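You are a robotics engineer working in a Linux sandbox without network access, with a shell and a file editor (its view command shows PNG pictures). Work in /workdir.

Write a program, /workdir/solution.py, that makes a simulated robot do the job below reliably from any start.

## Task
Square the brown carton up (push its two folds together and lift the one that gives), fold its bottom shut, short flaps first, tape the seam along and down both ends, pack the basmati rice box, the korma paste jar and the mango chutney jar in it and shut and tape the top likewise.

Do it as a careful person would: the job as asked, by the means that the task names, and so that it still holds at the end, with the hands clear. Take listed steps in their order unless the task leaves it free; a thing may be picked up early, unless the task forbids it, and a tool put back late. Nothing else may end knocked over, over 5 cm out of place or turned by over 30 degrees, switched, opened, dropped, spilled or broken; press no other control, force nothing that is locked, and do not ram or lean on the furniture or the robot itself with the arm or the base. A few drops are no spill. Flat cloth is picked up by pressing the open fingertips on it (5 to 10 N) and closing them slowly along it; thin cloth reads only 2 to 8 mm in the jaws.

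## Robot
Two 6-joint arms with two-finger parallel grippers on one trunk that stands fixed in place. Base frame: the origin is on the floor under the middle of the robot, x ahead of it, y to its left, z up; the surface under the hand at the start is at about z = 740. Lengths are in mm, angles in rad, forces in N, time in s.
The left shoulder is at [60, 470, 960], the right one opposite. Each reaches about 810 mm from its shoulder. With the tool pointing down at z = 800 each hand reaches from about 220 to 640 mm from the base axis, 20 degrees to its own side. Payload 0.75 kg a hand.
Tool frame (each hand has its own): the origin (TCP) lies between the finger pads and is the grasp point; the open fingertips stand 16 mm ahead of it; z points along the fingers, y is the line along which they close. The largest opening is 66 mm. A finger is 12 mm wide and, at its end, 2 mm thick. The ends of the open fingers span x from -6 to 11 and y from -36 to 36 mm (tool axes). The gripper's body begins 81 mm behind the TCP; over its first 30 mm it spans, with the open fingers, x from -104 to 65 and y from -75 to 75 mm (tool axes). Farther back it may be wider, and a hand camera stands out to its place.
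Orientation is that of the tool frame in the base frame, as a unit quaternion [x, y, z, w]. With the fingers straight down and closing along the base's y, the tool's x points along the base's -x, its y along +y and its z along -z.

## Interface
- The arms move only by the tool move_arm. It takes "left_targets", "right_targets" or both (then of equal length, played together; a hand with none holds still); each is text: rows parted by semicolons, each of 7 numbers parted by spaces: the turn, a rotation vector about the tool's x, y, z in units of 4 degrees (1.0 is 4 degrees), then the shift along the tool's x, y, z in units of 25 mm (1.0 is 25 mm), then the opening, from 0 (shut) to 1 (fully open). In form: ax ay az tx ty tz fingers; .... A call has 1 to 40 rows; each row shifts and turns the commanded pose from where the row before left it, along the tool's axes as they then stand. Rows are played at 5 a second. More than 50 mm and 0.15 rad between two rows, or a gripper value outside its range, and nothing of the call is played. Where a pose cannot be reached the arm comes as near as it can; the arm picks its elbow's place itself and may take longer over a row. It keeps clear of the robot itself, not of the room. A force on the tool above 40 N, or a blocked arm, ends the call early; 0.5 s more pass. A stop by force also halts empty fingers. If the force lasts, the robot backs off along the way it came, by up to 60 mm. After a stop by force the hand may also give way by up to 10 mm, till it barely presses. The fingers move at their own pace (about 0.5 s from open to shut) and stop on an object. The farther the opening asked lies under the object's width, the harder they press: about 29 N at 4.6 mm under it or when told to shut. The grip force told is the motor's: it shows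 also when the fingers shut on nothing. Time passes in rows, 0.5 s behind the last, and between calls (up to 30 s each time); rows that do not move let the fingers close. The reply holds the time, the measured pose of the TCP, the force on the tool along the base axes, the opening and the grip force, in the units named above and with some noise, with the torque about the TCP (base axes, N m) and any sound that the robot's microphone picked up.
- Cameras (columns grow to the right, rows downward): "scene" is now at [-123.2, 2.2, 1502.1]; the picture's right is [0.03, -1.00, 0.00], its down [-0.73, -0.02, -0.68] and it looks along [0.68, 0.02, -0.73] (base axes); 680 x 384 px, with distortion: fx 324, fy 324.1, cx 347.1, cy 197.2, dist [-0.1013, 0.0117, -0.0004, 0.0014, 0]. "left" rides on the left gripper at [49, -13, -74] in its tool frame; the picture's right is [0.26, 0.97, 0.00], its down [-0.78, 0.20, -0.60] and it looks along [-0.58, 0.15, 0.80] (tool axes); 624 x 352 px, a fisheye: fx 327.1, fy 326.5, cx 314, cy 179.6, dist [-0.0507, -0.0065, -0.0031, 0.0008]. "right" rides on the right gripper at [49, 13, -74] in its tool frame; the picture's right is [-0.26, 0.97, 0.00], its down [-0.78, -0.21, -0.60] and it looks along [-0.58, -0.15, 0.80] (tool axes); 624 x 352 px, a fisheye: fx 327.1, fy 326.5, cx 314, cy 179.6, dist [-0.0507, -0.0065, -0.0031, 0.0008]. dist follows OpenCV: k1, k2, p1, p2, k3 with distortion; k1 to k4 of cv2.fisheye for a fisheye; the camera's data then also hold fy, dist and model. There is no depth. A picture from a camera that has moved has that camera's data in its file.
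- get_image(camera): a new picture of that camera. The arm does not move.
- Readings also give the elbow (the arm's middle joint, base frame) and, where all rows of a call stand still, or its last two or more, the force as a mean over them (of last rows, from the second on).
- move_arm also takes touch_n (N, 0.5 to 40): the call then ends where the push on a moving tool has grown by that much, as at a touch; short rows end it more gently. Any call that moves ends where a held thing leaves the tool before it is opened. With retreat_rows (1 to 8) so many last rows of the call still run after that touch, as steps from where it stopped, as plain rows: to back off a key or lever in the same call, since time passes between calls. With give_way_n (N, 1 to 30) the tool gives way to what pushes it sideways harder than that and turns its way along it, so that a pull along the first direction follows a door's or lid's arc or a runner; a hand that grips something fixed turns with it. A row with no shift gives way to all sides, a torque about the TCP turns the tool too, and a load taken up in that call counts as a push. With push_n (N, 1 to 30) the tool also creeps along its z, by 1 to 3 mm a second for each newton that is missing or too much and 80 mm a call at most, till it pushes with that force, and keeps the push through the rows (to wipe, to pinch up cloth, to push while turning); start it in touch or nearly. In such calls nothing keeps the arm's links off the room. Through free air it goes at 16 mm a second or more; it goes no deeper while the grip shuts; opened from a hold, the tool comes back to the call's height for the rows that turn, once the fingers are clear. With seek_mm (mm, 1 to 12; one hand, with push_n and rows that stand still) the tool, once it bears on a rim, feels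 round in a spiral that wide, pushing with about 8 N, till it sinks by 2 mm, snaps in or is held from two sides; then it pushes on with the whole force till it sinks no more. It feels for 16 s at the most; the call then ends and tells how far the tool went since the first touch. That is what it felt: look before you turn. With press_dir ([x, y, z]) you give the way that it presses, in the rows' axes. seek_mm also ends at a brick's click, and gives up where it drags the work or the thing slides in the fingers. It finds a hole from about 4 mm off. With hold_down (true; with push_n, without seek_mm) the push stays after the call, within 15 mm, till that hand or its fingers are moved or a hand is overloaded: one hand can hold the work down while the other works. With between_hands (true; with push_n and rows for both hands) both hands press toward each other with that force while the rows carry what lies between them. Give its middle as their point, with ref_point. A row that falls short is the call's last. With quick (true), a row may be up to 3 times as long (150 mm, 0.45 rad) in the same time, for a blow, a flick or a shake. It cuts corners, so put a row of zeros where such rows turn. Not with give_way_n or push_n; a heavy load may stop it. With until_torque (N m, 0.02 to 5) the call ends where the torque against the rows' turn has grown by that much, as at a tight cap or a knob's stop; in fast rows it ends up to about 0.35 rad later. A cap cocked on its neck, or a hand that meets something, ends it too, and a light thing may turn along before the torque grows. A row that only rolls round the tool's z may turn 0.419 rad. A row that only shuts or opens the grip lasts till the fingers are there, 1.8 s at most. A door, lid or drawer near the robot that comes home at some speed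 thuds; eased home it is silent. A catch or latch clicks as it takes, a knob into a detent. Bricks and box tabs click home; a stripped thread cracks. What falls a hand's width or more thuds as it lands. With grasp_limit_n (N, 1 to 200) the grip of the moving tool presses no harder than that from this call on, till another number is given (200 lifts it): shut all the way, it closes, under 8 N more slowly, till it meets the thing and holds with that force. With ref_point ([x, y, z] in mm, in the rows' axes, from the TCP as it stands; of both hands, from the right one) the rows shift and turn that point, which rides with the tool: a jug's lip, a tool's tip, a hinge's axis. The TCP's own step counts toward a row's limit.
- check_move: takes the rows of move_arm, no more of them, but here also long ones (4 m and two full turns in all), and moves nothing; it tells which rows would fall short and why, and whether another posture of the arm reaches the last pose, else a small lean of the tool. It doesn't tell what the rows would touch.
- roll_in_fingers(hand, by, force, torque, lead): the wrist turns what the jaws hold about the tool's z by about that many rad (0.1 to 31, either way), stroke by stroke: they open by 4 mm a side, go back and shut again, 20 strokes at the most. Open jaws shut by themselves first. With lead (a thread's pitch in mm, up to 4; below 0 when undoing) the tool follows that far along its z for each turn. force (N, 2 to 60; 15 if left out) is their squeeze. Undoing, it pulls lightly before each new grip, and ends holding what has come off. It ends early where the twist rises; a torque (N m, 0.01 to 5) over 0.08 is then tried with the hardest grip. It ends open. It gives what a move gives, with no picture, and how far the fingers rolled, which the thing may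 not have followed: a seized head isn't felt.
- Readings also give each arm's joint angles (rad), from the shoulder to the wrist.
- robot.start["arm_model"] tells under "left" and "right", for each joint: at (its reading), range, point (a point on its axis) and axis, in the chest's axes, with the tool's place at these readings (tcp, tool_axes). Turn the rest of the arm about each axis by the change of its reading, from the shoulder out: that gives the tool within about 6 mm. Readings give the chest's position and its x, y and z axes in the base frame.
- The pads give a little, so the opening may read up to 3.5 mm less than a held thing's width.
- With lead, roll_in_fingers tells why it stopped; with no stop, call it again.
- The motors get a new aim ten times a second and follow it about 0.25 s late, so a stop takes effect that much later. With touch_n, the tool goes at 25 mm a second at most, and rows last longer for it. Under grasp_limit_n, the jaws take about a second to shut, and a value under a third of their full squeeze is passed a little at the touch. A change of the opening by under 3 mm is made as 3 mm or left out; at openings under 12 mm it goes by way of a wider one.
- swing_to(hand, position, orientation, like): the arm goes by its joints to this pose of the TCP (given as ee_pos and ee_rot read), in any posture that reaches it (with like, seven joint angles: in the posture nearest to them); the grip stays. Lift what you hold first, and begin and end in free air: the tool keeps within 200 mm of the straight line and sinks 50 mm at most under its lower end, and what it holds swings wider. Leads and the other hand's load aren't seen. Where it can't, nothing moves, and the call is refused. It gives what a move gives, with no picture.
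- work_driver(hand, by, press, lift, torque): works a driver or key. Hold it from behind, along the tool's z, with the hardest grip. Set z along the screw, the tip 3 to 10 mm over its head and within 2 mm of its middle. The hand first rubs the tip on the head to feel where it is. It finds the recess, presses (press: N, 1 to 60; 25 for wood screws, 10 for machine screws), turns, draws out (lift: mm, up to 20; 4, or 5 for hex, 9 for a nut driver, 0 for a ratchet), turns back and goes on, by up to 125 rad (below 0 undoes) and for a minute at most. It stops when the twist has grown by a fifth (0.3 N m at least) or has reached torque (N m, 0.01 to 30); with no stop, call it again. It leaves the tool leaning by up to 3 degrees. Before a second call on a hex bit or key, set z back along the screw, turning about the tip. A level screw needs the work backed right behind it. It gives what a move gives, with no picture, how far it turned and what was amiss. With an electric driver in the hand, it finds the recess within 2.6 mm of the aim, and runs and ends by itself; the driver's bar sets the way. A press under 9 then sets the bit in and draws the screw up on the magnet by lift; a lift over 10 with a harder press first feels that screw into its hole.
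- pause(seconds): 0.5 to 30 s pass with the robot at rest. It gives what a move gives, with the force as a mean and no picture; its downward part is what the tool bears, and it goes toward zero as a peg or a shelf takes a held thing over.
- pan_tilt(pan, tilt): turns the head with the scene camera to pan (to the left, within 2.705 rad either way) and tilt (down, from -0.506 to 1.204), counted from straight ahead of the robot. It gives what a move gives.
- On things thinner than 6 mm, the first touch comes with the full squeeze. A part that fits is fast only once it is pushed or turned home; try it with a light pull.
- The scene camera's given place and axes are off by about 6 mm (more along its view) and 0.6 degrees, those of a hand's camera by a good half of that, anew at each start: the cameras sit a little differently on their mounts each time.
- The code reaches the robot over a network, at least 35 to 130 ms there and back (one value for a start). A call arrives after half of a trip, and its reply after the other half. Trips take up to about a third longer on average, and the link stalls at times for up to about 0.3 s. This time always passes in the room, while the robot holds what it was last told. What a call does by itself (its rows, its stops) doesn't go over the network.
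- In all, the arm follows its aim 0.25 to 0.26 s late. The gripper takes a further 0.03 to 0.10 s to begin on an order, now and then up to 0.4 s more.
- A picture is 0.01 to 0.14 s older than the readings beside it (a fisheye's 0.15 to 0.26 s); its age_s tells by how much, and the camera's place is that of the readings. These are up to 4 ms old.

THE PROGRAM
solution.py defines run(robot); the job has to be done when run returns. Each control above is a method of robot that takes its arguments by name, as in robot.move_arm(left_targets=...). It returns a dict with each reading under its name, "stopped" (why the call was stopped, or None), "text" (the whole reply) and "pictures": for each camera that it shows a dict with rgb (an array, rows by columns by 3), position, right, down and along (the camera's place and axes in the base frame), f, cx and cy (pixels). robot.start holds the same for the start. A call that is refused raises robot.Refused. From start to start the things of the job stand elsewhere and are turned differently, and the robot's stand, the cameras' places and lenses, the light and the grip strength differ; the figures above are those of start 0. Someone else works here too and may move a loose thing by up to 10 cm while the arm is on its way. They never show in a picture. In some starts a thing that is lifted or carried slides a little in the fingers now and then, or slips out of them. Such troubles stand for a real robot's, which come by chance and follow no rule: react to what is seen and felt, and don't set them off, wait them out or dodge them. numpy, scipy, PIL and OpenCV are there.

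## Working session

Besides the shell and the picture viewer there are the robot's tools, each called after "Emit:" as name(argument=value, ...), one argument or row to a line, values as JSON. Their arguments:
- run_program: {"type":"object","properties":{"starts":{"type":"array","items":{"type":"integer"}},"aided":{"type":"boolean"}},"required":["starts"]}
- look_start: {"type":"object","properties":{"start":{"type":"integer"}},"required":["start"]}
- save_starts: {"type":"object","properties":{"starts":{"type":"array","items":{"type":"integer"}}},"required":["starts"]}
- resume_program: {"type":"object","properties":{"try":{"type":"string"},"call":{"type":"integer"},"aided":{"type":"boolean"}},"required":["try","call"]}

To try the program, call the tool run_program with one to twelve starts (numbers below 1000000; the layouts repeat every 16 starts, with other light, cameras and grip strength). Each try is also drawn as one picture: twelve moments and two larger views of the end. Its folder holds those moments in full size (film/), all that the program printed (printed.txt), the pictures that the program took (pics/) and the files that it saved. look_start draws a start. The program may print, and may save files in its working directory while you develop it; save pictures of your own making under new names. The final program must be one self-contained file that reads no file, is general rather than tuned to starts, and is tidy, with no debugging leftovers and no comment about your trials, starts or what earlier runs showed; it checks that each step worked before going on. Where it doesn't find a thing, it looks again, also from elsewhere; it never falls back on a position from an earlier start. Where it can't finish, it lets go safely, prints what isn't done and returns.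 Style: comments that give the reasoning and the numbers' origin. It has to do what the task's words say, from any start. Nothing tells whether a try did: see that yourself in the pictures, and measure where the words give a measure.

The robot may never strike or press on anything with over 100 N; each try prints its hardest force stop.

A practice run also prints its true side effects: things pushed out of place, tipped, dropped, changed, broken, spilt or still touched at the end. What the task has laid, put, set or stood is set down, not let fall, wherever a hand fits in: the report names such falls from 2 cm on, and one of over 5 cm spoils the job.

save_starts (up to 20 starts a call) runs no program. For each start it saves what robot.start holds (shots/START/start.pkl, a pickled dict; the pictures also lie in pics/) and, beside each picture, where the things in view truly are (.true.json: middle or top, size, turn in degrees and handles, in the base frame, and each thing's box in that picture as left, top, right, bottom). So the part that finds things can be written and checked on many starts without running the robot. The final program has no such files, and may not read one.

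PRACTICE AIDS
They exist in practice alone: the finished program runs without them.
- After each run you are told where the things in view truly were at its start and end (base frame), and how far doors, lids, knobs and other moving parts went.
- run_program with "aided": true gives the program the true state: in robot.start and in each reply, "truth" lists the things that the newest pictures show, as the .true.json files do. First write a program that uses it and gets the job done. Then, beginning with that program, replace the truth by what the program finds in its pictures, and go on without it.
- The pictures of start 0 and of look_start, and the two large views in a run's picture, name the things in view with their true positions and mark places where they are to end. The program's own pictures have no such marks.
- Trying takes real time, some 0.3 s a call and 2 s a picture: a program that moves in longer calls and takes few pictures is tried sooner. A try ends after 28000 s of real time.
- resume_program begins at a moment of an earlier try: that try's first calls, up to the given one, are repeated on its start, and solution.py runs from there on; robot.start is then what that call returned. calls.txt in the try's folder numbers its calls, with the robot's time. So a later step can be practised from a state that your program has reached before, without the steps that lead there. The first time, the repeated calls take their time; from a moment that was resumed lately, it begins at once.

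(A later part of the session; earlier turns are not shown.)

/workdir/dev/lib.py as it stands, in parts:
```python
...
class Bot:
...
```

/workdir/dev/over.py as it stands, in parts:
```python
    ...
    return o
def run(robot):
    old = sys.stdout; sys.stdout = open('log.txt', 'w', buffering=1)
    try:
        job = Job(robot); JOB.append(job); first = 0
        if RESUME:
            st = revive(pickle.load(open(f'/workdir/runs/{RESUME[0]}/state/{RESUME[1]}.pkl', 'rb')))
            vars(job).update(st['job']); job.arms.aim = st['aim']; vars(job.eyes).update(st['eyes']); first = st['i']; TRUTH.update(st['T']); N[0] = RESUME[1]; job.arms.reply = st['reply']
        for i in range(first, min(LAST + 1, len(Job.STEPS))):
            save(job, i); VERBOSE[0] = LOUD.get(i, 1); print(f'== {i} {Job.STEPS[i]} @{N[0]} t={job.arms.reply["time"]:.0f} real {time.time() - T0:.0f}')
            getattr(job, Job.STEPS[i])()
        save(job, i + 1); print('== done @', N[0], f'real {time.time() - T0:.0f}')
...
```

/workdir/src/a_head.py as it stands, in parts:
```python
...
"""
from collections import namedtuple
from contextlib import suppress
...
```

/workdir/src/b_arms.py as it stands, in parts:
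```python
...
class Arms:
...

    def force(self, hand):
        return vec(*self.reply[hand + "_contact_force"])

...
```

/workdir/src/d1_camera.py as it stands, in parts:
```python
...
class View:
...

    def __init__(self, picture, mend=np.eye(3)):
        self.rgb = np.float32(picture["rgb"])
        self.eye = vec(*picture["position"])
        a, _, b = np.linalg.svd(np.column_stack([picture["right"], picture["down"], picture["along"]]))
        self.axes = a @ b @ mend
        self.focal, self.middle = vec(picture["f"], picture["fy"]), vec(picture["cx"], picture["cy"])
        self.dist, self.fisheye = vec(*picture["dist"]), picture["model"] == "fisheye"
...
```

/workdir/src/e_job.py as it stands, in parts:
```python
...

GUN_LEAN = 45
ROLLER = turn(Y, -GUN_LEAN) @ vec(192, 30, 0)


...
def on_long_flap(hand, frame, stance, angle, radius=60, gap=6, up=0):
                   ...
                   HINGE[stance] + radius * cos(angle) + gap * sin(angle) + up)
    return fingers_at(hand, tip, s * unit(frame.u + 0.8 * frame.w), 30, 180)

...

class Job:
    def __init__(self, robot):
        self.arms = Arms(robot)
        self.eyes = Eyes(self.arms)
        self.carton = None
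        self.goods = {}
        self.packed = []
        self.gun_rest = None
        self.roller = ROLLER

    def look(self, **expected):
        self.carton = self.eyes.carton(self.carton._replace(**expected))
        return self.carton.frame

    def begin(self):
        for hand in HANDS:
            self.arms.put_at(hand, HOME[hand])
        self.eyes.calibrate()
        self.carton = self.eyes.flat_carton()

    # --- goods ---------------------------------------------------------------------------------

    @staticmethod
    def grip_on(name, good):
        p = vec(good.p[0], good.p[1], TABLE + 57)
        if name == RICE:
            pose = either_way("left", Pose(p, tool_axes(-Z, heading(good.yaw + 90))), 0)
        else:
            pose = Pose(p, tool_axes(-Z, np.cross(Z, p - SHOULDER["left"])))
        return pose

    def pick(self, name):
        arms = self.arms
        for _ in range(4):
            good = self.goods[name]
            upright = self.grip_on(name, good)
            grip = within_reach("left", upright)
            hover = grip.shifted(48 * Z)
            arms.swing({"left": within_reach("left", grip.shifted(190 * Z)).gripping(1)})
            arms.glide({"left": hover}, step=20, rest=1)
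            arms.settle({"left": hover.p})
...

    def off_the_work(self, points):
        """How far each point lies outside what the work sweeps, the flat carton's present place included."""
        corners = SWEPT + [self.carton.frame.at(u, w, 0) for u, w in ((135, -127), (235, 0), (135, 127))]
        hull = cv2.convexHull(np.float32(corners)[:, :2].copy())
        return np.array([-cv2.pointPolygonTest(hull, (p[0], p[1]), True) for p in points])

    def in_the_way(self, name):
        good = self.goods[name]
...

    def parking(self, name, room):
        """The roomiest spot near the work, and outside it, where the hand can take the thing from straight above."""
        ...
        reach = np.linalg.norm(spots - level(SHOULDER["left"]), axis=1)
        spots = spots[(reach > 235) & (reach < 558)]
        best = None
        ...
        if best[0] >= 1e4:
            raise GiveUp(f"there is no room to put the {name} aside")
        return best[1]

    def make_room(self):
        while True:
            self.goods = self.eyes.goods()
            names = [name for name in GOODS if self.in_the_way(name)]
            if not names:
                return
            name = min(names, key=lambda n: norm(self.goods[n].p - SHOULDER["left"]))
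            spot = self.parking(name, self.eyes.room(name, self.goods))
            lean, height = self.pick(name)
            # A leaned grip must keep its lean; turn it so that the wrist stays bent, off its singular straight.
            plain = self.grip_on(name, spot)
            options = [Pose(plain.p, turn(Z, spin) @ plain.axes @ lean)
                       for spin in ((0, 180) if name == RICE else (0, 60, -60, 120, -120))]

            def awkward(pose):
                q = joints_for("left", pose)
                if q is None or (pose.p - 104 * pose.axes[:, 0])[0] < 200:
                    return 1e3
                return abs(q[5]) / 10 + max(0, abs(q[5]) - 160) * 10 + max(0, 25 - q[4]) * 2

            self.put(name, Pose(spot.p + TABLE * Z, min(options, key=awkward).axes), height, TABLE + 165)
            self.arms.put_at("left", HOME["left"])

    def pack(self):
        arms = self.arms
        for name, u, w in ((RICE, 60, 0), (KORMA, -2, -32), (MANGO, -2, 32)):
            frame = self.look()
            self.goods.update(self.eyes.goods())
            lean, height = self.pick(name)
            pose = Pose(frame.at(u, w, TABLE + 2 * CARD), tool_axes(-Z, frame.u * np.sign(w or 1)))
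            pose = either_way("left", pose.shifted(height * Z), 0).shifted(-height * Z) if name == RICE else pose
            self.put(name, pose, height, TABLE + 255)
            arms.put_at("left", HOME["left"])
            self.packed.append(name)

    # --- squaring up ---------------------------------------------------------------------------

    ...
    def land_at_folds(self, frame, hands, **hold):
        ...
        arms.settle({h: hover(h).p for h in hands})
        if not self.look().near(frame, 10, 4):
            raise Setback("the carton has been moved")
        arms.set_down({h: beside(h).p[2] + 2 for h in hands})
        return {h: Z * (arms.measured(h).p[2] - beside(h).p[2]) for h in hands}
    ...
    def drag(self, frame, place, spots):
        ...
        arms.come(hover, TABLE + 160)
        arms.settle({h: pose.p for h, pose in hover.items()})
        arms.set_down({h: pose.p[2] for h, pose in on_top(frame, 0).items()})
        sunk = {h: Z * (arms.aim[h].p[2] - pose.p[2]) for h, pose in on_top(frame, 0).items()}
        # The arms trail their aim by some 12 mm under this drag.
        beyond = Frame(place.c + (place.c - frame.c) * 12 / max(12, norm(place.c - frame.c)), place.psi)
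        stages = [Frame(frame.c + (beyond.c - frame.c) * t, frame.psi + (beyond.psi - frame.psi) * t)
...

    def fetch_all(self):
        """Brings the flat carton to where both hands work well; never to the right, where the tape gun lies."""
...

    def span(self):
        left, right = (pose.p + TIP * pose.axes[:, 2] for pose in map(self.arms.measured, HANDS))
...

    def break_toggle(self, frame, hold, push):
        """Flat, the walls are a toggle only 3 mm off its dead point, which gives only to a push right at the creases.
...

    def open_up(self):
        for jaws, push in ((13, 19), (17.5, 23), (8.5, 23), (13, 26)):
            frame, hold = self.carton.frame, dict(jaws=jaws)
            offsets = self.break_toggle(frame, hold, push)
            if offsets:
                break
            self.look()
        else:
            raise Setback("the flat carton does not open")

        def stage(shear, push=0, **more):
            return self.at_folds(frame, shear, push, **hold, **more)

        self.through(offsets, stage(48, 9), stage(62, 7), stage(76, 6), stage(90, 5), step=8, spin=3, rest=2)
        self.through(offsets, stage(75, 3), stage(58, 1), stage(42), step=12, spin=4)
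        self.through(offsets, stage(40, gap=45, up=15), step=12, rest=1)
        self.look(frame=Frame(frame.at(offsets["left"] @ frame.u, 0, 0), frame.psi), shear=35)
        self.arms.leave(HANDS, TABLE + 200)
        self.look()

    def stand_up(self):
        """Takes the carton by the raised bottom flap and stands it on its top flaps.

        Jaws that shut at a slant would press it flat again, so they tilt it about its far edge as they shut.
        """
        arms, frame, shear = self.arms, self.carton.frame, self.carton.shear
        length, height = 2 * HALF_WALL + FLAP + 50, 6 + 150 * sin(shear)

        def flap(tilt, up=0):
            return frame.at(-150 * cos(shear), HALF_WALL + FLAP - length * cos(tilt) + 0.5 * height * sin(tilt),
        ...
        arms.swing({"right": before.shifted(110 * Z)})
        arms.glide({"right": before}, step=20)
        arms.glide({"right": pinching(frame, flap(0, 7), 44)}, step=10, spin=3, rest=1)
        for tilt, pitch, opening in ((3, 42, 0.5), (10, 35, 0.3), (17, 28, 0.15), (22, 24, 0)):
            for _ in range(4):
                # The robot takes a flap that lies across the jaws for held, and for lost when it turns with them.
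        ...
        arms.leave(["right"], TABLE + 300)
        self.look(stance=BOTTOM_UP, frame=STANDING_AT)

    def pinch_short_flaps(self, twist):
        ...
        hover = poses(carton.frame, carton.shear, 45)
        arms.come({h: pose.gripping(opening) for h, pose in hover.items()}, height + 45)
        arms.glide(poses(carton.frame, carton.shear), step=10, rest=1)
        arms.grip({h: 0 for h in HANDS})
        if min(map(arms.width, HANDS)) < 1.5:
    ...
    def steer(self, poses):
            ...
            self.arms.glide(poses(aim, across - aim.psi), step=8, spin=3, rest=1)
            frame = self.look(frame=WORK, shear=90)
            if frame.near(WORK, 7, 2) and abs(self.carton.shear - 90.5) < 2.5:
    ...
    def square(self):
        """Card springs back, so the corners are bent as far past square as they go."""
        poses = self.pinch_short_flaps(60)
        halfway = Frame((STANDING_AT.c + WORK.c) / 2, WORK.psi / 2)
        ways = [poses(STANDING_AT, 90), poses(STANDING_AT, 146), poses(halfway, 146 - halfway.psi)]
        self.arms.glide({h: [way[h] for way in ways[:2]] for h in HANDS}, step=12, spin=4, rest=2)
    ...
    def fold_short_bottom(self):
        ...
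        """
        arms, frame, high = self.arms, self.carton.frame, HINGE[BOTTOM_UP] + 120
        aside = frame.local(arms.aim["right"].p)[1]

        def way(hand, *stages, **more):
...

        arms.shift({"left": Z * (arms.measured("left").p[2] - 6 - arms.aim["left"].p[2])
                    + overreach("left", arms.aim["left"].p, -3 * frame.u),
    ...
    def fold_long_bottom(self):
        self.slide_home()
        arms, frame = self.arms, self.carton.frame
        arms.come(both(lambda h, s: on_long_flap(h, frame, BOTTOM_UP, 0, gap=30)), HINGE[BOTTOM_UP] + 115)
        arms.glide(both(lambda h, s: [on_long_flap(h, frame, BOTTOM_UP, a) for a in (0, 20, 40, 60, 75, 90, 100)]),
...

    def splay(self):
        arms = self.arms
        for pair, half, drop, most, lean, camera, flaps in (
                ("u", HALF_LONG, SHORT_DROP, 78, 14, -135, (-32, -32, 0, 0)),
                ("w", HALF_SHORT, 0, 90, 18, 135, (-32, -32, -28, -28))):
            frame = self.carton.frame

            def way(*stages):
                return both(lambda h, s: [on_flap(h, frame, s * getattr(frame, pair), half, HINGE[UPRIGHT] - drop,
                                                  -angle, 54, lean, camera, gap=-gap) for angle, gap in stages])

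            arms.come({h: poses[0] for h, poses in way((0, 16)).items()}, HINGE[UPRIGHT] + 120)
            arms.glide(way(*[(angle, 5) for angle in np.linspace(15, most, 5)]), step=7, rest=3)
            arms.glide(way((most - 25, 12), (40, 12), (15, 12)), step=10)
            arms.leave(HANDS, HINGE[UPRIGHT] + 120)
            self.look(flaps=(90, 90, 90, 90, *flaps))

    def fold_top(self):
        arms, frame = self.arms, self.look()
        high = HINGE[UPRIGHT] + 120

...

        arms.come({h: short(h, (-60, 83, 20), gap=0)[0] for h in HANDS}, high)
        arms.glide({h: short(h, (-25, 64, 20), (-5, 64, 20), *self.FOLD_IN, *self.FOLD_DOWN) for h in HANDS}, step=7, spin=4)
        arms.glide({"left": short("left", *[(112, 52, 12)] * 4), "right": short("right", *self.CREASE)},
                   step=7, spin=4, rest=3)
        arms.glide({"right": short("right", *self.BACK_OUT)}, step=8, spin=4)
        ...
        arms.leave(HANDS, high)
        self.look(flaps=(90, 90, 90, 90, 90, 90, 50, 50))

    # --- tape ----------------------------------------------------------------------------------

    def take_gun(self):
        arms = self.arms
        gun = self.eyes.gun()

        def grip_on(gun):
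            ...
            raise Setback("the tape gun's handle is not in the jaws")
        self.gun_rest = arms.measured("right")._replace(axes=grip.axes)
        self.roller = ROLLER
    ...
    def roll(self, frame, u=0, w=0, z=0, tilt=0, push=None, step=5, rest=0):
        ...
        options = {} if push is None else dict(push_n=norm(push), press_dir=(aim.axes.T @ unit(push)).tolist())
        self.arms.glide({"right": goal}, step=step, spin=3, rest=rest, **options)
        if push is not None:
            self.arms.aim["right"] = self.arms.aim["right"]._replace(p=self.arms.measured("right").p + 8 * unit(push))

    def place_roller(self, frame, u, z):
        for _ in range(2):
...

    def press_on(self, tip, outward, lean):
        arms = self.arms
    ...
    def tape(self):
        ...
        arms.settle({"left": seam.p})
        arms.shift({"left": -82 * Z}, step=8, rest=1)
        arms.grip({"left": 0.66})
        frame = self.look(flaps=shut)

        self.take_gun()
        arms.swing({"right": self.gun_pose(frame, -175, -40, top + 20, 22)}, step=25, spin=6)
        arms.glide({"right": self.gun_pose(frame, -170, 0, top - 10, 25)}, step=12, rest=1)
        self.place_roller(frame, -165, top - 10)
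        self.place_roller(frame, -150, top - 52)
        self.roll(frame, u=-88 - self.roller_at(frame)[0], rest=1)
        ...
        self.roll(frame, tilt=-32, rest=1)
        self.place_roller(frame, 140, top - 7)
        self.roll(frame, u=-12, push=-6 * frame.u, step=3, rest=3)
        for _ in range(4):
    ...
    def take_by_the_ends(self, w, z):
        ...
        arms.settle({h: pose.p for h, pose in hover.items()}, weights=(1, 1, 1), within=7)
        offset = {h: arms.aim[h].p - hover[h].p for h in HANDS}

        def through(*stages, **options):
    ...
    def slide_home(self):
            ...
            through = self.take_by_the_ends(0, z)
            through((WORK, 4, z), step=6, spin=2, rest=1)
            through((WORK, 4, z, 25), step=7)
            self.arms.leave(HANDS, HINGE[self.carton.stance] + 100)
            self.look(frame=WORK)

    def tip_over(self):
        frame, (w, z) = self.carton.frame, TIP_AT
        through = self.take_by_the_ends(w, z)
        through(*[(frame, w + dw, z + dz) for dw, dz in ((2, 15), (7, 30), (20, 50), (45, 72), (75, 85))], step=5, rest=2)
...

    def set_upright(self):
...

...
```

```bash
cd /workdir && python3 - <<'E'
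exec(open('/workdir/work/ed.py').read())
sub(A,"from collections import namedtuple","from collections import Counter, namedtuple")
sub(D,'''    def __init__(self, picture, mend=np.eye(3)):
        self.rgb = np.float32(picture["rgb"])
''','''    def __init__(self, picture, mend=np.eye(3), scale=1):
        self.rgb = cv2.resize(np.float32(picture["rgb"]), None, fx=scale, fy=scale, interpolation=cv2.INTER_AREA)
''')
sub(D,'''self.focal, self.middle = vec(picture["f"], picture["fy"]), vec(picture["cx"], picture["cy"])''',
'''self.focal = scale * vec(picture["f"], picture["fy"])
        self.middle = scale * (vec(picture["cx"], picture["cy"]) + 0.5) - 0.5''')
open(K_,'a').write('''

def located(edges, guess, mm, degrees):
    """The carton near the guess, or within so many mm and degrees of it if it clearly fits better there."""
    if max(guess.flaps[:2]) > 50:
        shears = 90, 90
    elif guess.shear < 5:
        shears = 2, 2
    else:
        shears = max(2, guess.shear - 20), guess.shear + 20
    score, carton = search(edges, guess, 27, 8, shears)
    if mm:
        _, far = search(edges, guess, mm, degrees, shears if degrees > 30 else (carton.shear,) * 2)
        far_score, far = refined(edges, far, shears)
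        if far_score > 1.1 * score + 15:
            return far_score, far
    return score, carton


def tape_down(view, carton, end):
    """How far the tape runs down an end wall (1: left, -1: right), as a strip more vivid than the card beside it."""
    w, depth = np.meshgrid(np.arange(-60, 61, 2), np.arange(14, 70, 2))
    wall = carton.frame.at(end * (HALF_LONG + CARD), w[..., None], HINGE[carton.stance] - depth[..., None])
    vivid = view.sample(tints(view), wall).sum(-1)
    taped = (vivid > np.percentile(vivid, 30, axis=1, keepdims=True) + 0.13).sum(1) >= 15
    return 12 + 2 * int(np.cumprod(taped).sum()) if taped[0] else 0


def tape_along(view, carton):
    """The share of the seam that has tape on both its sides."""
    seam = placed(patch((-4, 4), 0, HINGE[carton.stance] + 2)[:, (1, 0, 2)] + np.linspace(-100, 100, 41)[:, None, None] * X,
                  around(carton.frame, 0, 0, (0, 0)))
    return (view.sample(coloured(tints(view), ORANGE), seam).min(-1) > 0.4).mean()
''')
open(E_,'w').write('''

class Eyes:
    """Takes the pictures and finds the things of the job in them."""

    def __init__(self, arms):
        self.arms, self.mend = arms, np.eye(3)

    def view(self, camera="scene", scale=1):
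        picture = self.arms.call("get_image", camera=camera)["pictures"][camera]
        return View(picture, self.mend if camera == "scene" else np.eye(3), scale)

    def calibrate(self):
        """The head's camera is off by some 15 mm at the table. Fingertips shown to it, 120 mm up, take that out."""
        arms, shown = self.arms, []
        arms.call("pan_tilt", pan=-0.04, tilt=0.88)
        for tips in (((340, 70, 870), (340, -190, 870)), ((430, 190, 860), (450, -400, 860))):
            poses = {h: fingers_at(h, vec(*tip), SIDE[h] * Y, 20, SIDE[h] * 90) for h, tip in zip(HANDS, tips)}
            arms.swing({h: pose.shifted(60 * Z) for h, pose in poses.items()})
            arms.glide(poses, rest=2)
            view = self.view()
            shown += [(view, arms.measured(hand)) for hand in HANDS]
        for hand in HANDS:
            arms.put_at(hand, HOME[hand])
        empty = self.view()
        pairs = [pair for pair in (fingertip_in(view, empty, pose) for view, pose in shown) if pair]
        if pairs:
            self.mend = camera_mend(empty, pairs)

    def find(self, what, hand, detect, least, view=None):
        """Tries the head's camera, then the hand's own from four places, its picture shrunk to the head's scale."""
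        score, found = detect(view or self.view())
        if score >= least:
            return found
        for x, y in ((300, 470), (420, 330), (300, 240), (360, 60)):
            self.arms.swing({hand: within_reach(hand, Pose(vec(x, y * SIDE[hand], 1060), DOWN, 1))})
            score, found = detect(self.view(hand, 0.5))
            if score >= least:
                self.arms.put_at(hand, HOME[hand])
                return found
        raise Setback(f"the {what} is nowhere to be seen")

    def carton(self, expected, before, lost):
        """The carton after a step, which may have left it as before; with lost, it may be anywhere near."""
        ranges = {k: (int(min(pair)) - 16, min(int(max(pair)) + 16, 108 if k % 4 < 2 else 92))
                  for k, pair in enumerate(zip(expected.flaps, before.flaps)) if np.ptp(pair) > 15}

        def detect(view):
            edges, reach = Edges(view), (170, 44) if lost else (110, 16)
            score, carton = located(edges, expected, *reach)
            if before is not expected:
                other_score, other = located(edges, before, *reach)
                if other_score > 1.1 * score:
                    score, carton = other_score, other
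            return score, fit_flaps(edges, carton, dict(reversed(ranges.items())))

        # The score is in mm of edge, each worth about 0.3: even the shut carton has more than 350.
        return self.find("carton", "right", detect, 270)

    def carton_by_hands(self, guess, mm=0):
        """The carton while the hands hide part of it."""
        return located(Edges(self.view()), guess, mm, 12)[1]

    def goods(self, names):
        view = self.view()
        return {name: self.find(name, "left", rice_in if name == RICE else lambda v: jar_in(v, name), 0.5, view)
                for name in names}

    def good_under_hand(self, name, good):
        score, seen = top_in(self.view("left"), name, good)
        if score < (0.55 if name == RICE else 0.8):
            raise Setback(f"the {name} is not under the hand")
        return seen

    def room(self, name, good):
        return room_in(self.view(), name, good)

    def gun(self):
        return self.find("tape gun", "right", gun_in, 0.5)

    def gun_under_hand(self, gun):
        seen = handle_in(self.view("right"), gun)
        if seen is None or not seen.near(gun, 45, 20):
            raise Setback("the tape gun is not under the hand")
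        return seen

    def roller(self, guess, doubt, height=None):
        """The roller in the right tool's axes. A known height settles its distance from the camera."""
        view, hand = self.view(), self.arms.measured("right")
        lying = hand.axes @ turn(Y, -GUN_LEAN)
        score, seen = roller_in(view, lying[:, (1, 0, 2)] * (-1, 1, -1), hand.p + hand.axes @ guess, doubt)
        if score < 0.5:
            return guess
        if height is not None:
            seen = view.on_level(view.pixels(seen), height)
        return hand.axes.T @ (seen - hand.p)

    def tape_on(self, carton):
        """The share of the seam under tape, and its lengths down both ends; the right hand looks behind the carton."""
        view = self.view()
        behind = Pose(carton.frame.at(-205, -15, HINGE[carton.stance] + 60), turn(Z, carton.frame.psi + 90) @ DOWN, 1)
        self.arms.swing({"right": within_reach("right", behind)})
        far = tape_down(self.view("right"), carton, -1)
        self.arms.put_at("right", HOME["right"])
        return tape_along(view, carton), tape_down(view, carton, 1), far
''')
sub(K_,'''    seam = placed(patch((-4, 4), 0, HINGE[carton.stance] + 2)[:, (1, 0, 2)] + np.linspace(-100, 100, 41)[:, None, None] * X,
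                  around(carton.frame, 0, 0, (0, 0)))
''','''    u, w = np.meshgrid(np.linspace(-100, 100, 41), (-4, 4), indexing="ij")
    seam = carton.frame.at(u[..., None], w[..., None], HINGE[carton.stance] + 2)
''')
E
cat > vis/t2.py <<'E'
exec(open('/workdir/vis/lib.py').read())
for f,p,T,r,n in shots('carton','*','s'):
    if tag(f) in ('110s20/422s','102s2/434s','110s20/226s','110s28/203s','105s3/203s','110s20/387s','110s20/357s'):
        st,c,psi,sh,fl,tilt,z=load(f[:-5]+'.true'); v=view_of(f,p); g=Carton(st,Frame(c,psi),90,(90,)*8 if st==UPRIGHT else (90,)*4+(0,)*4); sc,o=located(Edges(v),g,110,16)
        print(tag(f),round(sc),o.frame.c-c,tape_along(v,o),tape_down(v,o,1))
for f,p,T,r,n in shots('far end','*','r'):
    st,c,psi=n['guess']; print(tag(f),tape_down(View(p),Carton(st,Frame(c,psi),90,None),-1))
for f,p,T,r,n in shots('gun','*','r'):
    sc,g=gun_in(View(p,scale=.5)); print(tag(f),sc,g.c-T['red tape gun']['centre'],g.psi-T['red tape gun']['yaw'])
E
python3 vis/t2.py
```

```text
102s2/434s 454 [ 0.1 -2.2  0. ] 1.0 68
105s3/203s 616 [ 4.4 -2.5  0. ] 1.0 0
110s20/226s 606 [-3.1 -0.6  0. ] 1.0 64
110s20/357s 382 [-5.5  1.5  0. ] 0.0 0
110s20/387s 397 [-3.1 -0.4  0. ] 0.6341463414634146 0
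110s20/422s 436 [-0.5 -1.   0. ] 1.0 68
110s28/203s 560 [ 6.1 -2.8  0. ] 1.0 68
105s3/206r 0
110s20/229r 68
110s20/425r 68
110s28/206r 68
099s2/175r 0.8497616 [  -0.2  -19.1 -769. ] -0.5
102s2/375r 0.815018 [  -0.7  -20.9 -769. ] -1.5Traceback (most recent call last):
  File "/workdir/vis/t2.py", line 9, in <module>
    sc,g=gun_in(View(p,scale=.5)); print(tag(f),sc,g.c-T['red tape gun']['centre'],g.psi-T['red tape gun']['yaw'])
                                                       ~^^^^^^^^^^^^^^^^
KeyError: 'red tape gun'
```

```bash
cd /workdir && python3 - <<'E'
exec(open('/workdir/work/ed.py').read())
sub(J,"GUN_LEAN = 45\nROLLER = turn(Y, -GUN_LEAN) @ vec(192, 30, 0)\n","MOST_TRIES = 8\n")
open(C,'a').write('''# The right hand holds the handle with its fingers leaned toward the roller, which is then here in the tool's axes.
GUN_LEAN = 45
ROLLER = turn(Y, -GUN_LEAN) @ vec(176, 42, 12)
''')
sub(J,"s * unit(frame.u + 0.8 * frame.w), 30, 180)","s * unit(WORK.u + 0.8 * WORK.w), 30, 180)")
swap(J,"class Job:","    def off_the_work(",'''class Job:
    """Chooses each step from what the eyes see, so a step that has failed comes up again by itself."""

    def __init__(self, robot):
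        self.arms = Arms(robot)
        self.eyes = Eyes(self.arms)
        self.carton = self.expected = Carton(LYING, Frame((420, -150), 0), 2, (0,) * 8)
        self.goods, self.packed, self.taped = {}, [], []
        self.lying_at = LYING_AT
        self.good_rest = self.gun_rest = None      # where the thing in a hand was taken from
        self.roller = ROLLER
        self.tries = Counter()

    def expect(self, **changes):
        self.expected = self.expected._replace(**changes)

    def look(self, lost=False):
        self.carton = self.expected = self.eyes.carton(self.expected, self.carton, lost)
        return self.carton.frame

    def look_past_hands(self, **changes):
        self.carton = self.expected = self.eyes.carton_by_hands(self.carton._replace(**changes))
        return self.carton.frame

    def confirm(self):
        """Just before the hands touch: nobody has moved the carton since their ways were planned."""
        if not self.eyes.carton_by_hands(self.carton, 110).frame.near(self.carton.frame, 14, 6):
            raise Setback("the carton has been moved")

    def to_do(self):
        jobs = [("tape the bottom", BOTTOM_UP in self.taped), *((f"pack the {name}", name in self.packed) for name in GOODS),
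                ("tape the top", UPRIGHT in self.taped), ("put the tape gun back", self.gun_rest is None)]
        return [job for job, done in jobs if not done]

    def next_step(self):
        carton = self.carton
        bottom, top = carton.flaps[:4], carton.flaps[4:]
        if carton.stance == LYING:
            if carton.shear > 17:
                return self.stand_up
            self.goods = self.eyes.goods(GOODS)
            if any(map(self.in_the_way, GOODS)):
                return self.make_room
            # The right hand needs 395 mm between the front wall's middle and the tape gun.
            self.lying_at = Frame((LYING_AT.c[0], max(LYING_AT.c[1], self.eyes.gun().c[1] + 395)), 0)
            return self.open_up if carton.frame.near(self.lying_at, 22, 7) else self.fetch
        if BOTTOM_UP not in self.taped:
            if min(bottom[:2]) < 55:
                return self.fold_short_bottom
            return self.fold_long_bottom if min(bottom[2:]) < 25 else self.tape
        if carton.stance != UPRIGHT:
            return self.tip_over if carton.stance == BOTTOM_UP else self.set_upright
        if not self.packed and max(top) > -14 and self.tries["splay"] < 2:
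            return self.splay
        self.goods = self.eyes.goods([name for name in GOODS if name not in self.packed])
        if self.goods:
            return self.make_room if any(map(self.too_far, self.goods)) else self.pack
        return self.fold_top if min(top[2:]) < 22 else self.tape

    def work(self):
        for hand in HANDS:
            self.arms.put_at(hand, HOME[hand])
        self.eyes.calibrate()
        self.go_on(lost=True)

    def go_on(self, lost):
        while self.to_do():
            name = "look"
            try:
                self.look(lost)
                step = self.next_step()
                name, lost = step.__name__, False
                self.count(name)
                step()
            except Setback as setback:
                print(f"{name}: {setback}")
                self.count("setback")
                self.stand_back()
                lost = True

    def count(self, name):
        self.tries[name] += 1
        if self.tries[name] > MOST_TRIES * (2 if name == "setback" else 1):
            raise GiveUp(f"too many tries at {name.replace('_', ' ')}")

    def stand_back(self):
        """Puts back what the hands carry, lets go of the carton and takes the arms home."""
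        arms = self.arms
        with suppress(Setback):
            if self.gun_rest and arms.holds("right"):
                # Drawn straight up, the gun pulls any tape that it has laid across its blade.
                arms.glide({"right": arms.raised("right", TABLE + 400)}, step=12)
                self.put_gun_back()
        with suppress(Setback):
            if self.good_rest and arms.holds("left"):
                self.put(*self.good_rest, TABLE + 280)
        self.good_rest = None
        for hand in HANDS:
            with suppress(Setback):
                if arms.holds(hand):
                    arms.let_go({hand: min(1, (arms.width(hand) + 18) / OPENING)})
            with suppress(Setback):
                arms.glide({hand: arms.raised(hand, TABLE + 300)}, step=14)
        for hand in HANDS:
            with suppress(Setback):
                arms.put_at(hand, HOME[hand])

    # --- goods ---------------------------------------------------------------------------------

    @staticmethod
    def grip_on(name, good):
        p = vec(good.p[0], good.p[1], TABLE + 57)
        if name == RICE:
            pose = either_way("left", Pose(p, tool_axes(-Z, heading(good.yaw + 90))), 0)
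        else:
            pose = Pose(p, tool_axes(-Z, np.cross(Z, p - SHOULDER["left"])))
        return pose

    def pick(self, name):
        """Takes a good from above; gives how the hand leans on it and how high above its foot the hand holds it."""
        arms, good = self.arms, self.goods[name]
        grip = within_reach("left", self.grip_on(name, good))
        hover = grip.shifted(48 * Z)
        arms.swing({"left": within_reach("left", grip.shifted(190 * Z)).gripping(1)})
        arms.glide({"left": hover}, step=20, rest=1)
        arms.settle({"left": hover.p})
        # The hand's camera errs as the hand's readings do, so what it sees is right for the hand.
        seen = self.eyes.good_under_hand(name, good)
        spin = turn(Z, seen.yaw - good.yaw if name == RICE else 0)
        lean = self.grip_on(name, good).axes.T @ grip.axes
        grip = Pose(grip.p + level(seen.p - good.p) + np.clip(seen.p[2], -8, 8) * Z, spin @ grip.axes)
        miss = grip.p - arms.measured("left").p
        arms.glide({"left": [Pose(arms.aim["left"].p + step, grip.axes) for step in (level(miss), miss)]}, step=8, rest=1)
        arms.settle({"left": grip.p}, weights=(1, 1, 1))
        arms.grip({"left": 0})
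        if not 36 < arms.width("left") < 58:
            raise Setback(f"the {name} is not in the jaws")
        held = arms.measured("left").p
        self.good_rest = Pose(level(held) + TABLE * Z, grip.axes), held[2] - TABLE
        return lean, held[2] - TABLE

    def put(self, foot, height, over, aside=np.zeros(3)):
        """Carries the good at the height over, lowers it so far aside of its place, slides it there and sets it down."""
        arms = self.arms
        arms.glide({"left": arms.raised("left", over)}, step=15)
        arms.swing({"left": within_reach("left", foot.shifted(aside + Z * (over - foot.p[2])))}, step=25, spin=6)
        pose, hover = (within_reach("left", foot.shifted(step), limit=FULL_STRETCH - 8)
                       for step in (height * Z, aside + (height + 75) * Z))
        arms.glide({"left": hover}, step=12, rest=1)
        arms.settle({"left": hover.p})
        low = pose._replace(p=arms.aim["left"].p - 45 * Z)
        arms.glide({"left": [low, low.shifted(-aside)]}, step=8, rest=1)
        arms.set_down({"left": pose.p[2]})
        self.good_rest = None
        arms.let_go({"left": (arms.width("left") + 11) / OPENING})
        arms.glide({"left": arms.raised("left", over)}, step=12)

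''')
swap(J,"    def in_the_way(","    def parking(",'''    def too_far(self, name):
        """Only with the hand leaned can the arm reach it, and so it couldn't be put into the carton."""
        return stretch("left", self.grip_on(name, self.goods[name])) > STRETCH

    def in_the_way(self, name):
        good = self.goods[name]
        return self.too_far(name) or (self.carton.stance == LYING and
                                      self.off_the_work(discs(name, good.p, good.yaw)).min() < JAR_RADIUS + 22)

''')
sub(J,"""        corners = SWEPT + [self.carton.frame.at(u, w, 0) for u, w in ((135, -127), (235, 0), (135, 127))]
""","""        corners = SWEPT + [self.carton.frame.at(u, w, 0) for u, w in ((135, -127), (235, 0), (135, 127))
                           if self.carton.stance == LYING]
""")
sub(J,"(reach < 558)","(reach < 550)")
sub(J,"raise GiveUp(f\"there is no room","raise Setback(f\"there is no room")
swap(J,"    def make_room(","    # --- squaring up",'''    def make_room(self):
        name = min(filter(self.in_the_way, self.goods), key=lambda n: norm(self.goods[n].p - SHOULDER["left"]))
        spot = self.parking(name, self.eyes.room(name, self.goods[name]))
        lean, height = self.pick(name)
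        # A leaned grip must keep its lean; turn it so that the wrist stays bent, off its singular straight.
        plain = self.grip_on(name, spot)
        options = [Pose(plain.p, turn(Z, spin) @ plain.axes @ lean)
                   for spin in ((0, 180) if name == RICE else (0, 60, -60, 120, -120))]

        def awkward(pose):
            q = joints_for("left", pose)
            if q is None or (pose.p - 104 * pose.axes[:, 0])[0] < 200:
                return 1e3
            return abs(q[5]) / 10 + max(0, abs(q[5]) - 160) * 10 + max(0, 25 - q[4]) * 2

        self.put(Pose(spot.p + TABLE * Z, min(options, key=awkward).axes), height, TABLE + 175)
        self.arms.put_at("left", HOME["left"])

    # Each good's place (u, w), and where it is lowered, well clear of the others. The third of the
    # carton at the right end stays empty, for the right flap is creased through it.
    PLACES = {RICE: ((66, 0), (56, 0)), KORMA: ((18, -35), (-18, -20)), MANGO: ((18, 35), (-40, 24))}

    def pack(self):
        name, frame = next(iter(self.goods)), self.carton.frame
        if (abs(frame.local(self.goods[name].p)[:2]) > (HALF_LONG, HALF_SHORT)).any():
            _, height = self.pick(name)
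            (u, w), entry = self.PLACES[name]
            # The gripper's long side points to the carton's middle.
            grip = Pose(frame.at(u, w, TABLE + 2 * CARD + height), tool_axes(-Z, frame.u * np.sign(w or 1)))
            foot = (either_way("left", grip, 0) if name == RICE else grip).shifted(-height * Z)
            self.put(foot, height, TABLE + 275, frame.at(*entry, 0) - level(foot.p))
            self.arms.put_at("left", HOME["left"])
        self.packed.append(name)

''')
sub(J,"""        if not self.look().near(frame, 10, 4):
            raise Setback("the carton has been moved")
""","        self.confirm()\n")
sub(J,"""        arms.settle({h: pose.p for h, pose in hover.items()})
        arms.set_down({h: pose.p[2] for h, pose in on_top(frame, 0).items()})
""","""        arms.settle({h: pose.p for h, pose in hover.items()})
        self.confirm()
        self.expect(frame=place)
        arms.set_down({h: pose.p[2] for h, pose in on_top(frame, 0).items()})
""")
swap(J,"    def fetch_all(","    def span(",'''    def fetch(self):
        """Brings the flat carton to where both hands work well; with one hand while the left cannot reach it."""
        frame = self.carton.frame
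        if norm(level(frame.at(70, 0, 0) - SHOULDER["left"])) < 640:
            self.drag(frame, self.lying_at, {"left": 75, "right": -135})
        else:
            self.drag(frame, Frame(self.lying_at.c, frame.psi), {"right": -75})

''')
swap(J,"    def break_toggle(","    def stand_up(",'''    def open_up(self):
        """Flat, the walls are a toggle only 3 mm off its dead point, which gives only to a push right at the creases.

        Each further try opens the right jaws differently, which moves their corner up or down the crease.
        """
        jaws, push = ((13, 19), (17.5, 23), (8.5, 23), (13, 26))[(self.tries["open_up"] - 1) % 4]
        frame, hold = self.carton.frame, dict(jaws=jaws)
        offsets = self.close_in(frame, hold)

        def stage(shear, push=0, **more):
            return self.at_folds(frame, shear, push, **hold, **more)

        self.through(offsets, stage(0, 14), step=7, rest=1)
        flat = self.span()
        self.through(offsets, stage(8, push), stage(12, push), step=6, rest=3)
        self.through(offsets, stage(20, 0.85 * push), stage(36, 14), step=6, rest=2)
        self.look_past_hands(frame=Frame(frame.at(offsets["left"] @ frame.u, 0, 0), frame.psi), shear=22)
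        # Opened by 30 degrees, the folds are 12 mm nearer to each other.
        if self.carton.shear > 14 and 8 < flat - self.span() < 45:
            self.through(offsets, stage(48, 9), stage(62, 7), stage(76, 6), stage(90, 5), step=8, spin=3, rest=2)
            self.through(offsets, stage(75, 3), stage(58, 1), stage(42), step=12, spin=4)
            self.through(offsets, stage(40, gap=45, up=15), step=12, rest=1)
        else:
            self.through(offsets, stage(15, 8), stage(0, 5), stage(0, gap=10, up=15), step=7)
        self.carton = self.carton._replace(shear=2)
        self.expect(shear=28)
        self.arms.leave(HANDS, TABLE + 200)

''')
sub(J,"""        arms.glide({"right": before}, step=20)
        arms.glide({"right": pinching(frame, flap(0, 7), 44)}""","""        arms.glide({"right": before}, step=20)
        self.confirm()
        self.expect(stance=BOTTOM_UP, frame=STANDING_AT, shear=shear + 6)
        arms.glide({"right": pinching(frame, flap(0, 7), 44)}""")
sub(J,"        self.look(stance=BOTTOM_UP, frame=STANDING_AT)\n","")
sub(J,"""height + 45)
        arms.glide(poses(""","""height + 45)
        self.confirm()
        arms.glide(poses(""")
sub(J,"frame = self.look(frame=WORK, shear=90)","frame = self.look_past_hands(frame=WORK, shear=90)")
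sub(J,"        poses = self.pinch_short_flaps(60)\n","        poses = self.pinch_short_flaps(60)\n        self.expect(frame=WORK, shear=85)\n")
sub(J,'''        """
        arms, frame, high = self.arms, self.carton.frame, HINGE[BOTTOM_UP] + 120
''','''        """
        begun = max(self.carton.flaps[:2]) > 20
        if not begun:
            self.square()
        arms, frame, high = self.arms, self.carton.frame, HINGE[BOTTOM_UP] + 120
        self.expect(shear=90, flaps=(86, 86, 0, 0, 0, 0, 0, 0))
''')
swap(J,'''        arms.shift({"left": Z * (arms.measured("left").p[2] - 6''',"    def splay(",'''        if begun:
            arms.come({h: way(h, (0, 64, 20), gap=48)[0] for h in HANDS}, high)
            arms.glide({h: way(h, *self.FOLD_IN, *self.FOLD_DOWN) for h in HANDS}, step=7, spin=4)
        else:
            arms.shift({"left": Z * (arms.measured("left").p[2] - 6 - arms.aim["left"].p[2])
                        + overreach("left", arms.aim["left"].p, -3 * frame.u),
                        "right": overreach("right", arms.aim["right"].p, 3 * frame.u)}, step=6, rest=1)
            arms.glide({"right": by_outer_finger((14, 8, 54, 2, 3, -90), (30, 20, 56, 8, 3, -100),
                                                 (45, 40, 57, 15, 3, -115), (45, 53, 56, 20, 3))}, step=7, spin=4, rest=1)
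            arms.let_go({"left": 0.6})
            arms.glide({"left": arms.raised("left", high)}, step=14)
            # Once it is let go, the right flap's spring pushes the light carton some 25 mm toward the left hand.
            arms.come({"left": way("left", (0, 64, 20), gap=48)[0]}, high)
            arms.glide({"left": way("left", *self.FOLD_IN)}, step=7, rest=1)
            arms.glide({"left": way("left", *self.FOLD_DOWN, (100, 57, 20)),
                        "right": by_outer_finger((45, 77, 57, 20, 1), (30, 95, 57, 20), (0, 100, 57, 20))},
                       step=7, spin=4, rest=2)
        arms.glide({h: way(h, *self.CREASE) for h in HANDS}, step=7, spin=4, rest=3)
        arms.glide({h: way(h, *self.BACK_OUT) for h in HANDS}, step=8, spin=4)
        arms.leave(HANDS, high)

    def fold_long_bottom(self):
        arms, frame = self.arms, self.carton.frame
        arms.come(both(lambda h, s: on_long_flap(h, frame, BOTTOM_UP, 0, gap=30)), HINGE[BOTTOM_UP] + 115)
        self.confirm()
        self.expect(flaps=(90, 90, 48, 48, 0, 0, 0, 0))
        arms.glide(both(lambda h, s: [on_long_flap(h, frame, BOTTOM_UP, a) for a in (0, 20, 40, 60, 75, 90, 100)]),
                   step=7, rest=5)
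        arms.glide(both(lambda h, s: on_long_flap(h, frame, BOTTOM_UP, 50, up=30)), step=10)
        arms.leave(HANDS, HINGE[BOTTOM_UP] + 105)

''')
swap(J,"    def splay(","    def fold_top(",'''    def splay(self):
        """Bends the top flaps outward, short ones first, so that the gripper can reach down between them."""
        self.slide_home()
        arms = self.arms
        for pair, half, drop, most, lean, camera, flaps in (
                ("u", HALF_LONG, SHORT_DROP, 78, 14, -135, (-35, -35, *self.carton.flaps[6:])),
                ("w", HALF_SHORT, 0, 90, 18, 135, (-35, -35, -40, -40))):
            frame = self.look() if pair == "w" else self.carton.frame

            def way(*stages):
                return both(lambda h, s: [on_flap(h, frame, s * getattr(frame, pair), half, HINGE[UPRIGHT] - drop,
                                                  -angle, 54, lean, camera, gap=-gap) for angle, gap in stages])

            arms.come({h: poses[0] for h, poses in way((0, 16)).items()}, HINGE[UPRIGHT] + 120)
            self.expect(flaps=(90, 90, 90, 90, *flaps))
            arms.glide(way(*[(angle, 5) for angle in np.linspace(15, most, 5)]), step=7, rest=3)
            arms.glide(way((most - 25, 12), (40, 12), (15, 12)), step=10)
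            arms.leave(HANDS, HINGE[UPRIGHT] + 120)

''')
sub(J,"arms, frame = self.arms, self.look()\n        high","arms, frame = self.arms, self.carton.frame\n        high")
sub(J,"""for h in HANDS}, high)
        arms.glide({h: short(h, (-25""","""for h in HANDS}, high)
        self.confirm()
        self.expect(flaps=(90, 90, 90, 90, 90, 90, 50, 50))
        arms.glide({h: short(h, (-25""")
sub(J,"        self.look(flaps=(90, 90, 90, 90, 90, 90, 50, 50))\n","")
sub(J,"""    def take_gun(self):
        arms = self.arms
        gun = self.eyes.gun()
""","""    def take_gun(self, gun):
        arms = self.arms
""")
sub(J,"""self.gun_rest = arms.measured("right")._replace(axes=grip.axes)""","""self.gun_rest = self.gun_rest or arms.measured("right")._replace(axes=grip.axes)""")
sub(J,"""        self.arms.glide({"right": goal}, step=step, spin=3, rest=rest, **options)
""","""        self.arms.glide({"right": goal}, step=step, spin=3, rest=rest, **options)
""")
swap(J,"    def place_roller(","    def press_on(",'''    def place_roller(self, frame, u, z, doubt):
        for _ in range(2):
            self.roller = self.eyes.roller(self.roller, doubt)
            miss, doubt = vec(u, 0, z) - self.roller_at(frame), 5
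            if norm(miss) < 5:
                break
            self.roll(frame, *miss, step=8, rest=1)

''')
sub(J,"        self.slide_home()\n        arms, frame = self.arms, self.carton.frame\n        top","        self.slide_home()\n        arms, frame, gun, loose = self.arms, self.carton.frame, self.eyes.gun(), self.carton.flaps\n        top")
sub(J,"""        arms.shift({"left": -82 * Z}, step=8, rest=1)
        arms.grip({"left": 0.66})
        frame = self.look(flaps=shut)

        self.take_gun()
""","""        self.confirm()
        arms.shift({"left": -82 * Z}, step=8, rest=1)
        arms.grip({"left": 0.66})
        frame = self.look_past_hands(flaps=shut)
        self.carton = self.carton._replace(flaps=loose)

        self.take_gun(gun)
""")
sub(J,"-165, top - 10)","-165, top - 10, 12)"); sub(J,"-150, top - 52)","-150, top - 52, 5)")
sub(J,"""        frame = self.look()
        self.roller = self.eyes.roller(self.roller)
""","""        frame = self.eyes.carton_by_hands(self.expected).frame
        self.roller = self.eyes.roller(self.roller, 6, top + 15)
""")
sub(J,"""        self.place_roller(frame, 140, top - 7)
""","""        self.roller = self.roller + turn(Y, -GUN_LEAN) @ vec(13, 2, -10)
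        self.place_roller(frame, 142, top - 10, 5)
""")
sub(J,"""        self.look()
        self.eyes.tape_on(self.carton)
""","""        self.look()
        seam, *ends = self.eyes.tape_on(self.carton)
        if seam < 0.95 or min(ends) < 30:
            raise Setback(f"the tape covers {seam:.0%} of the seam and {ends} mm of the ends")
        self.carton = self.expected = self.carton._replace(flaps=shut)
        self.taped.append(self.carton.stance)
""")
sub(J,"""        offset = {h: arms.aim[h].p - hover[h].p for h in HANDS}
""","""        self.confirm()
        offset = {h: arms.aim[h].p - hover[h].p for h in HANDS}
""")
sub(J,"""            through((WORK, 4, z), step=6, spin=2, rest=1)
""","""            self.expect(frame=WORK)
            through((WORK, 4, z), step=6, spin=2, rest=1)
""")
sub(J,"            self.look(frame=WORK)\n","            self.look()\n")
sub(J,"frame, (w, z) = self.carton.frame, TIP_AT\n        through = self.take_by_the_ends(w, z)\n","frame, w, z = self.carton.frame, -60, TABLE + 113\n        through = self.take_by_the_ends(w, z)\n        self.expect(stance=ON_SIDE, frame=Frame(WORK.at(0, 35, 0), WORK.psi))\n")
sub(J,"        self.look(stance=ON_SIDE, frame=Frame(WORK.at(0, 35, 0), WORK.psi))\n","")
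sub(J,"""        arms.shift({"right": 48 * frame.w - 12 * Z}""","""        self.confirm()
        self.expect(stance=UPRIGHT, frame=WORK)
        arms.shift({"right": 48 * frame.w - 12 * Z}""")
swap(J,"        self.look(stance=UPRIGHT, frame=WORK)",None,'''

def run(robot):
    job = Job(robot)
    try:
        job.work()
    except (GiveUp, Setback) as reason:
        job.stand_back()
        print(f"Stopped: {reason}. Not done: {', '.join(job.to_do())}.")
''')
sub(B,"    def force(self, hand):","""    def holds(self, hand):
        return self.aim[hand].grip == 0 and self.width(hand) > 1.5

    def force(self, hand):""")
E
grep -n 'heard' src/*.py
```

```text
src/b_arms.py:117:        self.heard = ""
src/b_arms.py:126:        self.heard += " ".join(line for line in reply["text"].splitlines() if line.startswith("heard"))
src/e_job.py:700:        arms.heard = ""
```

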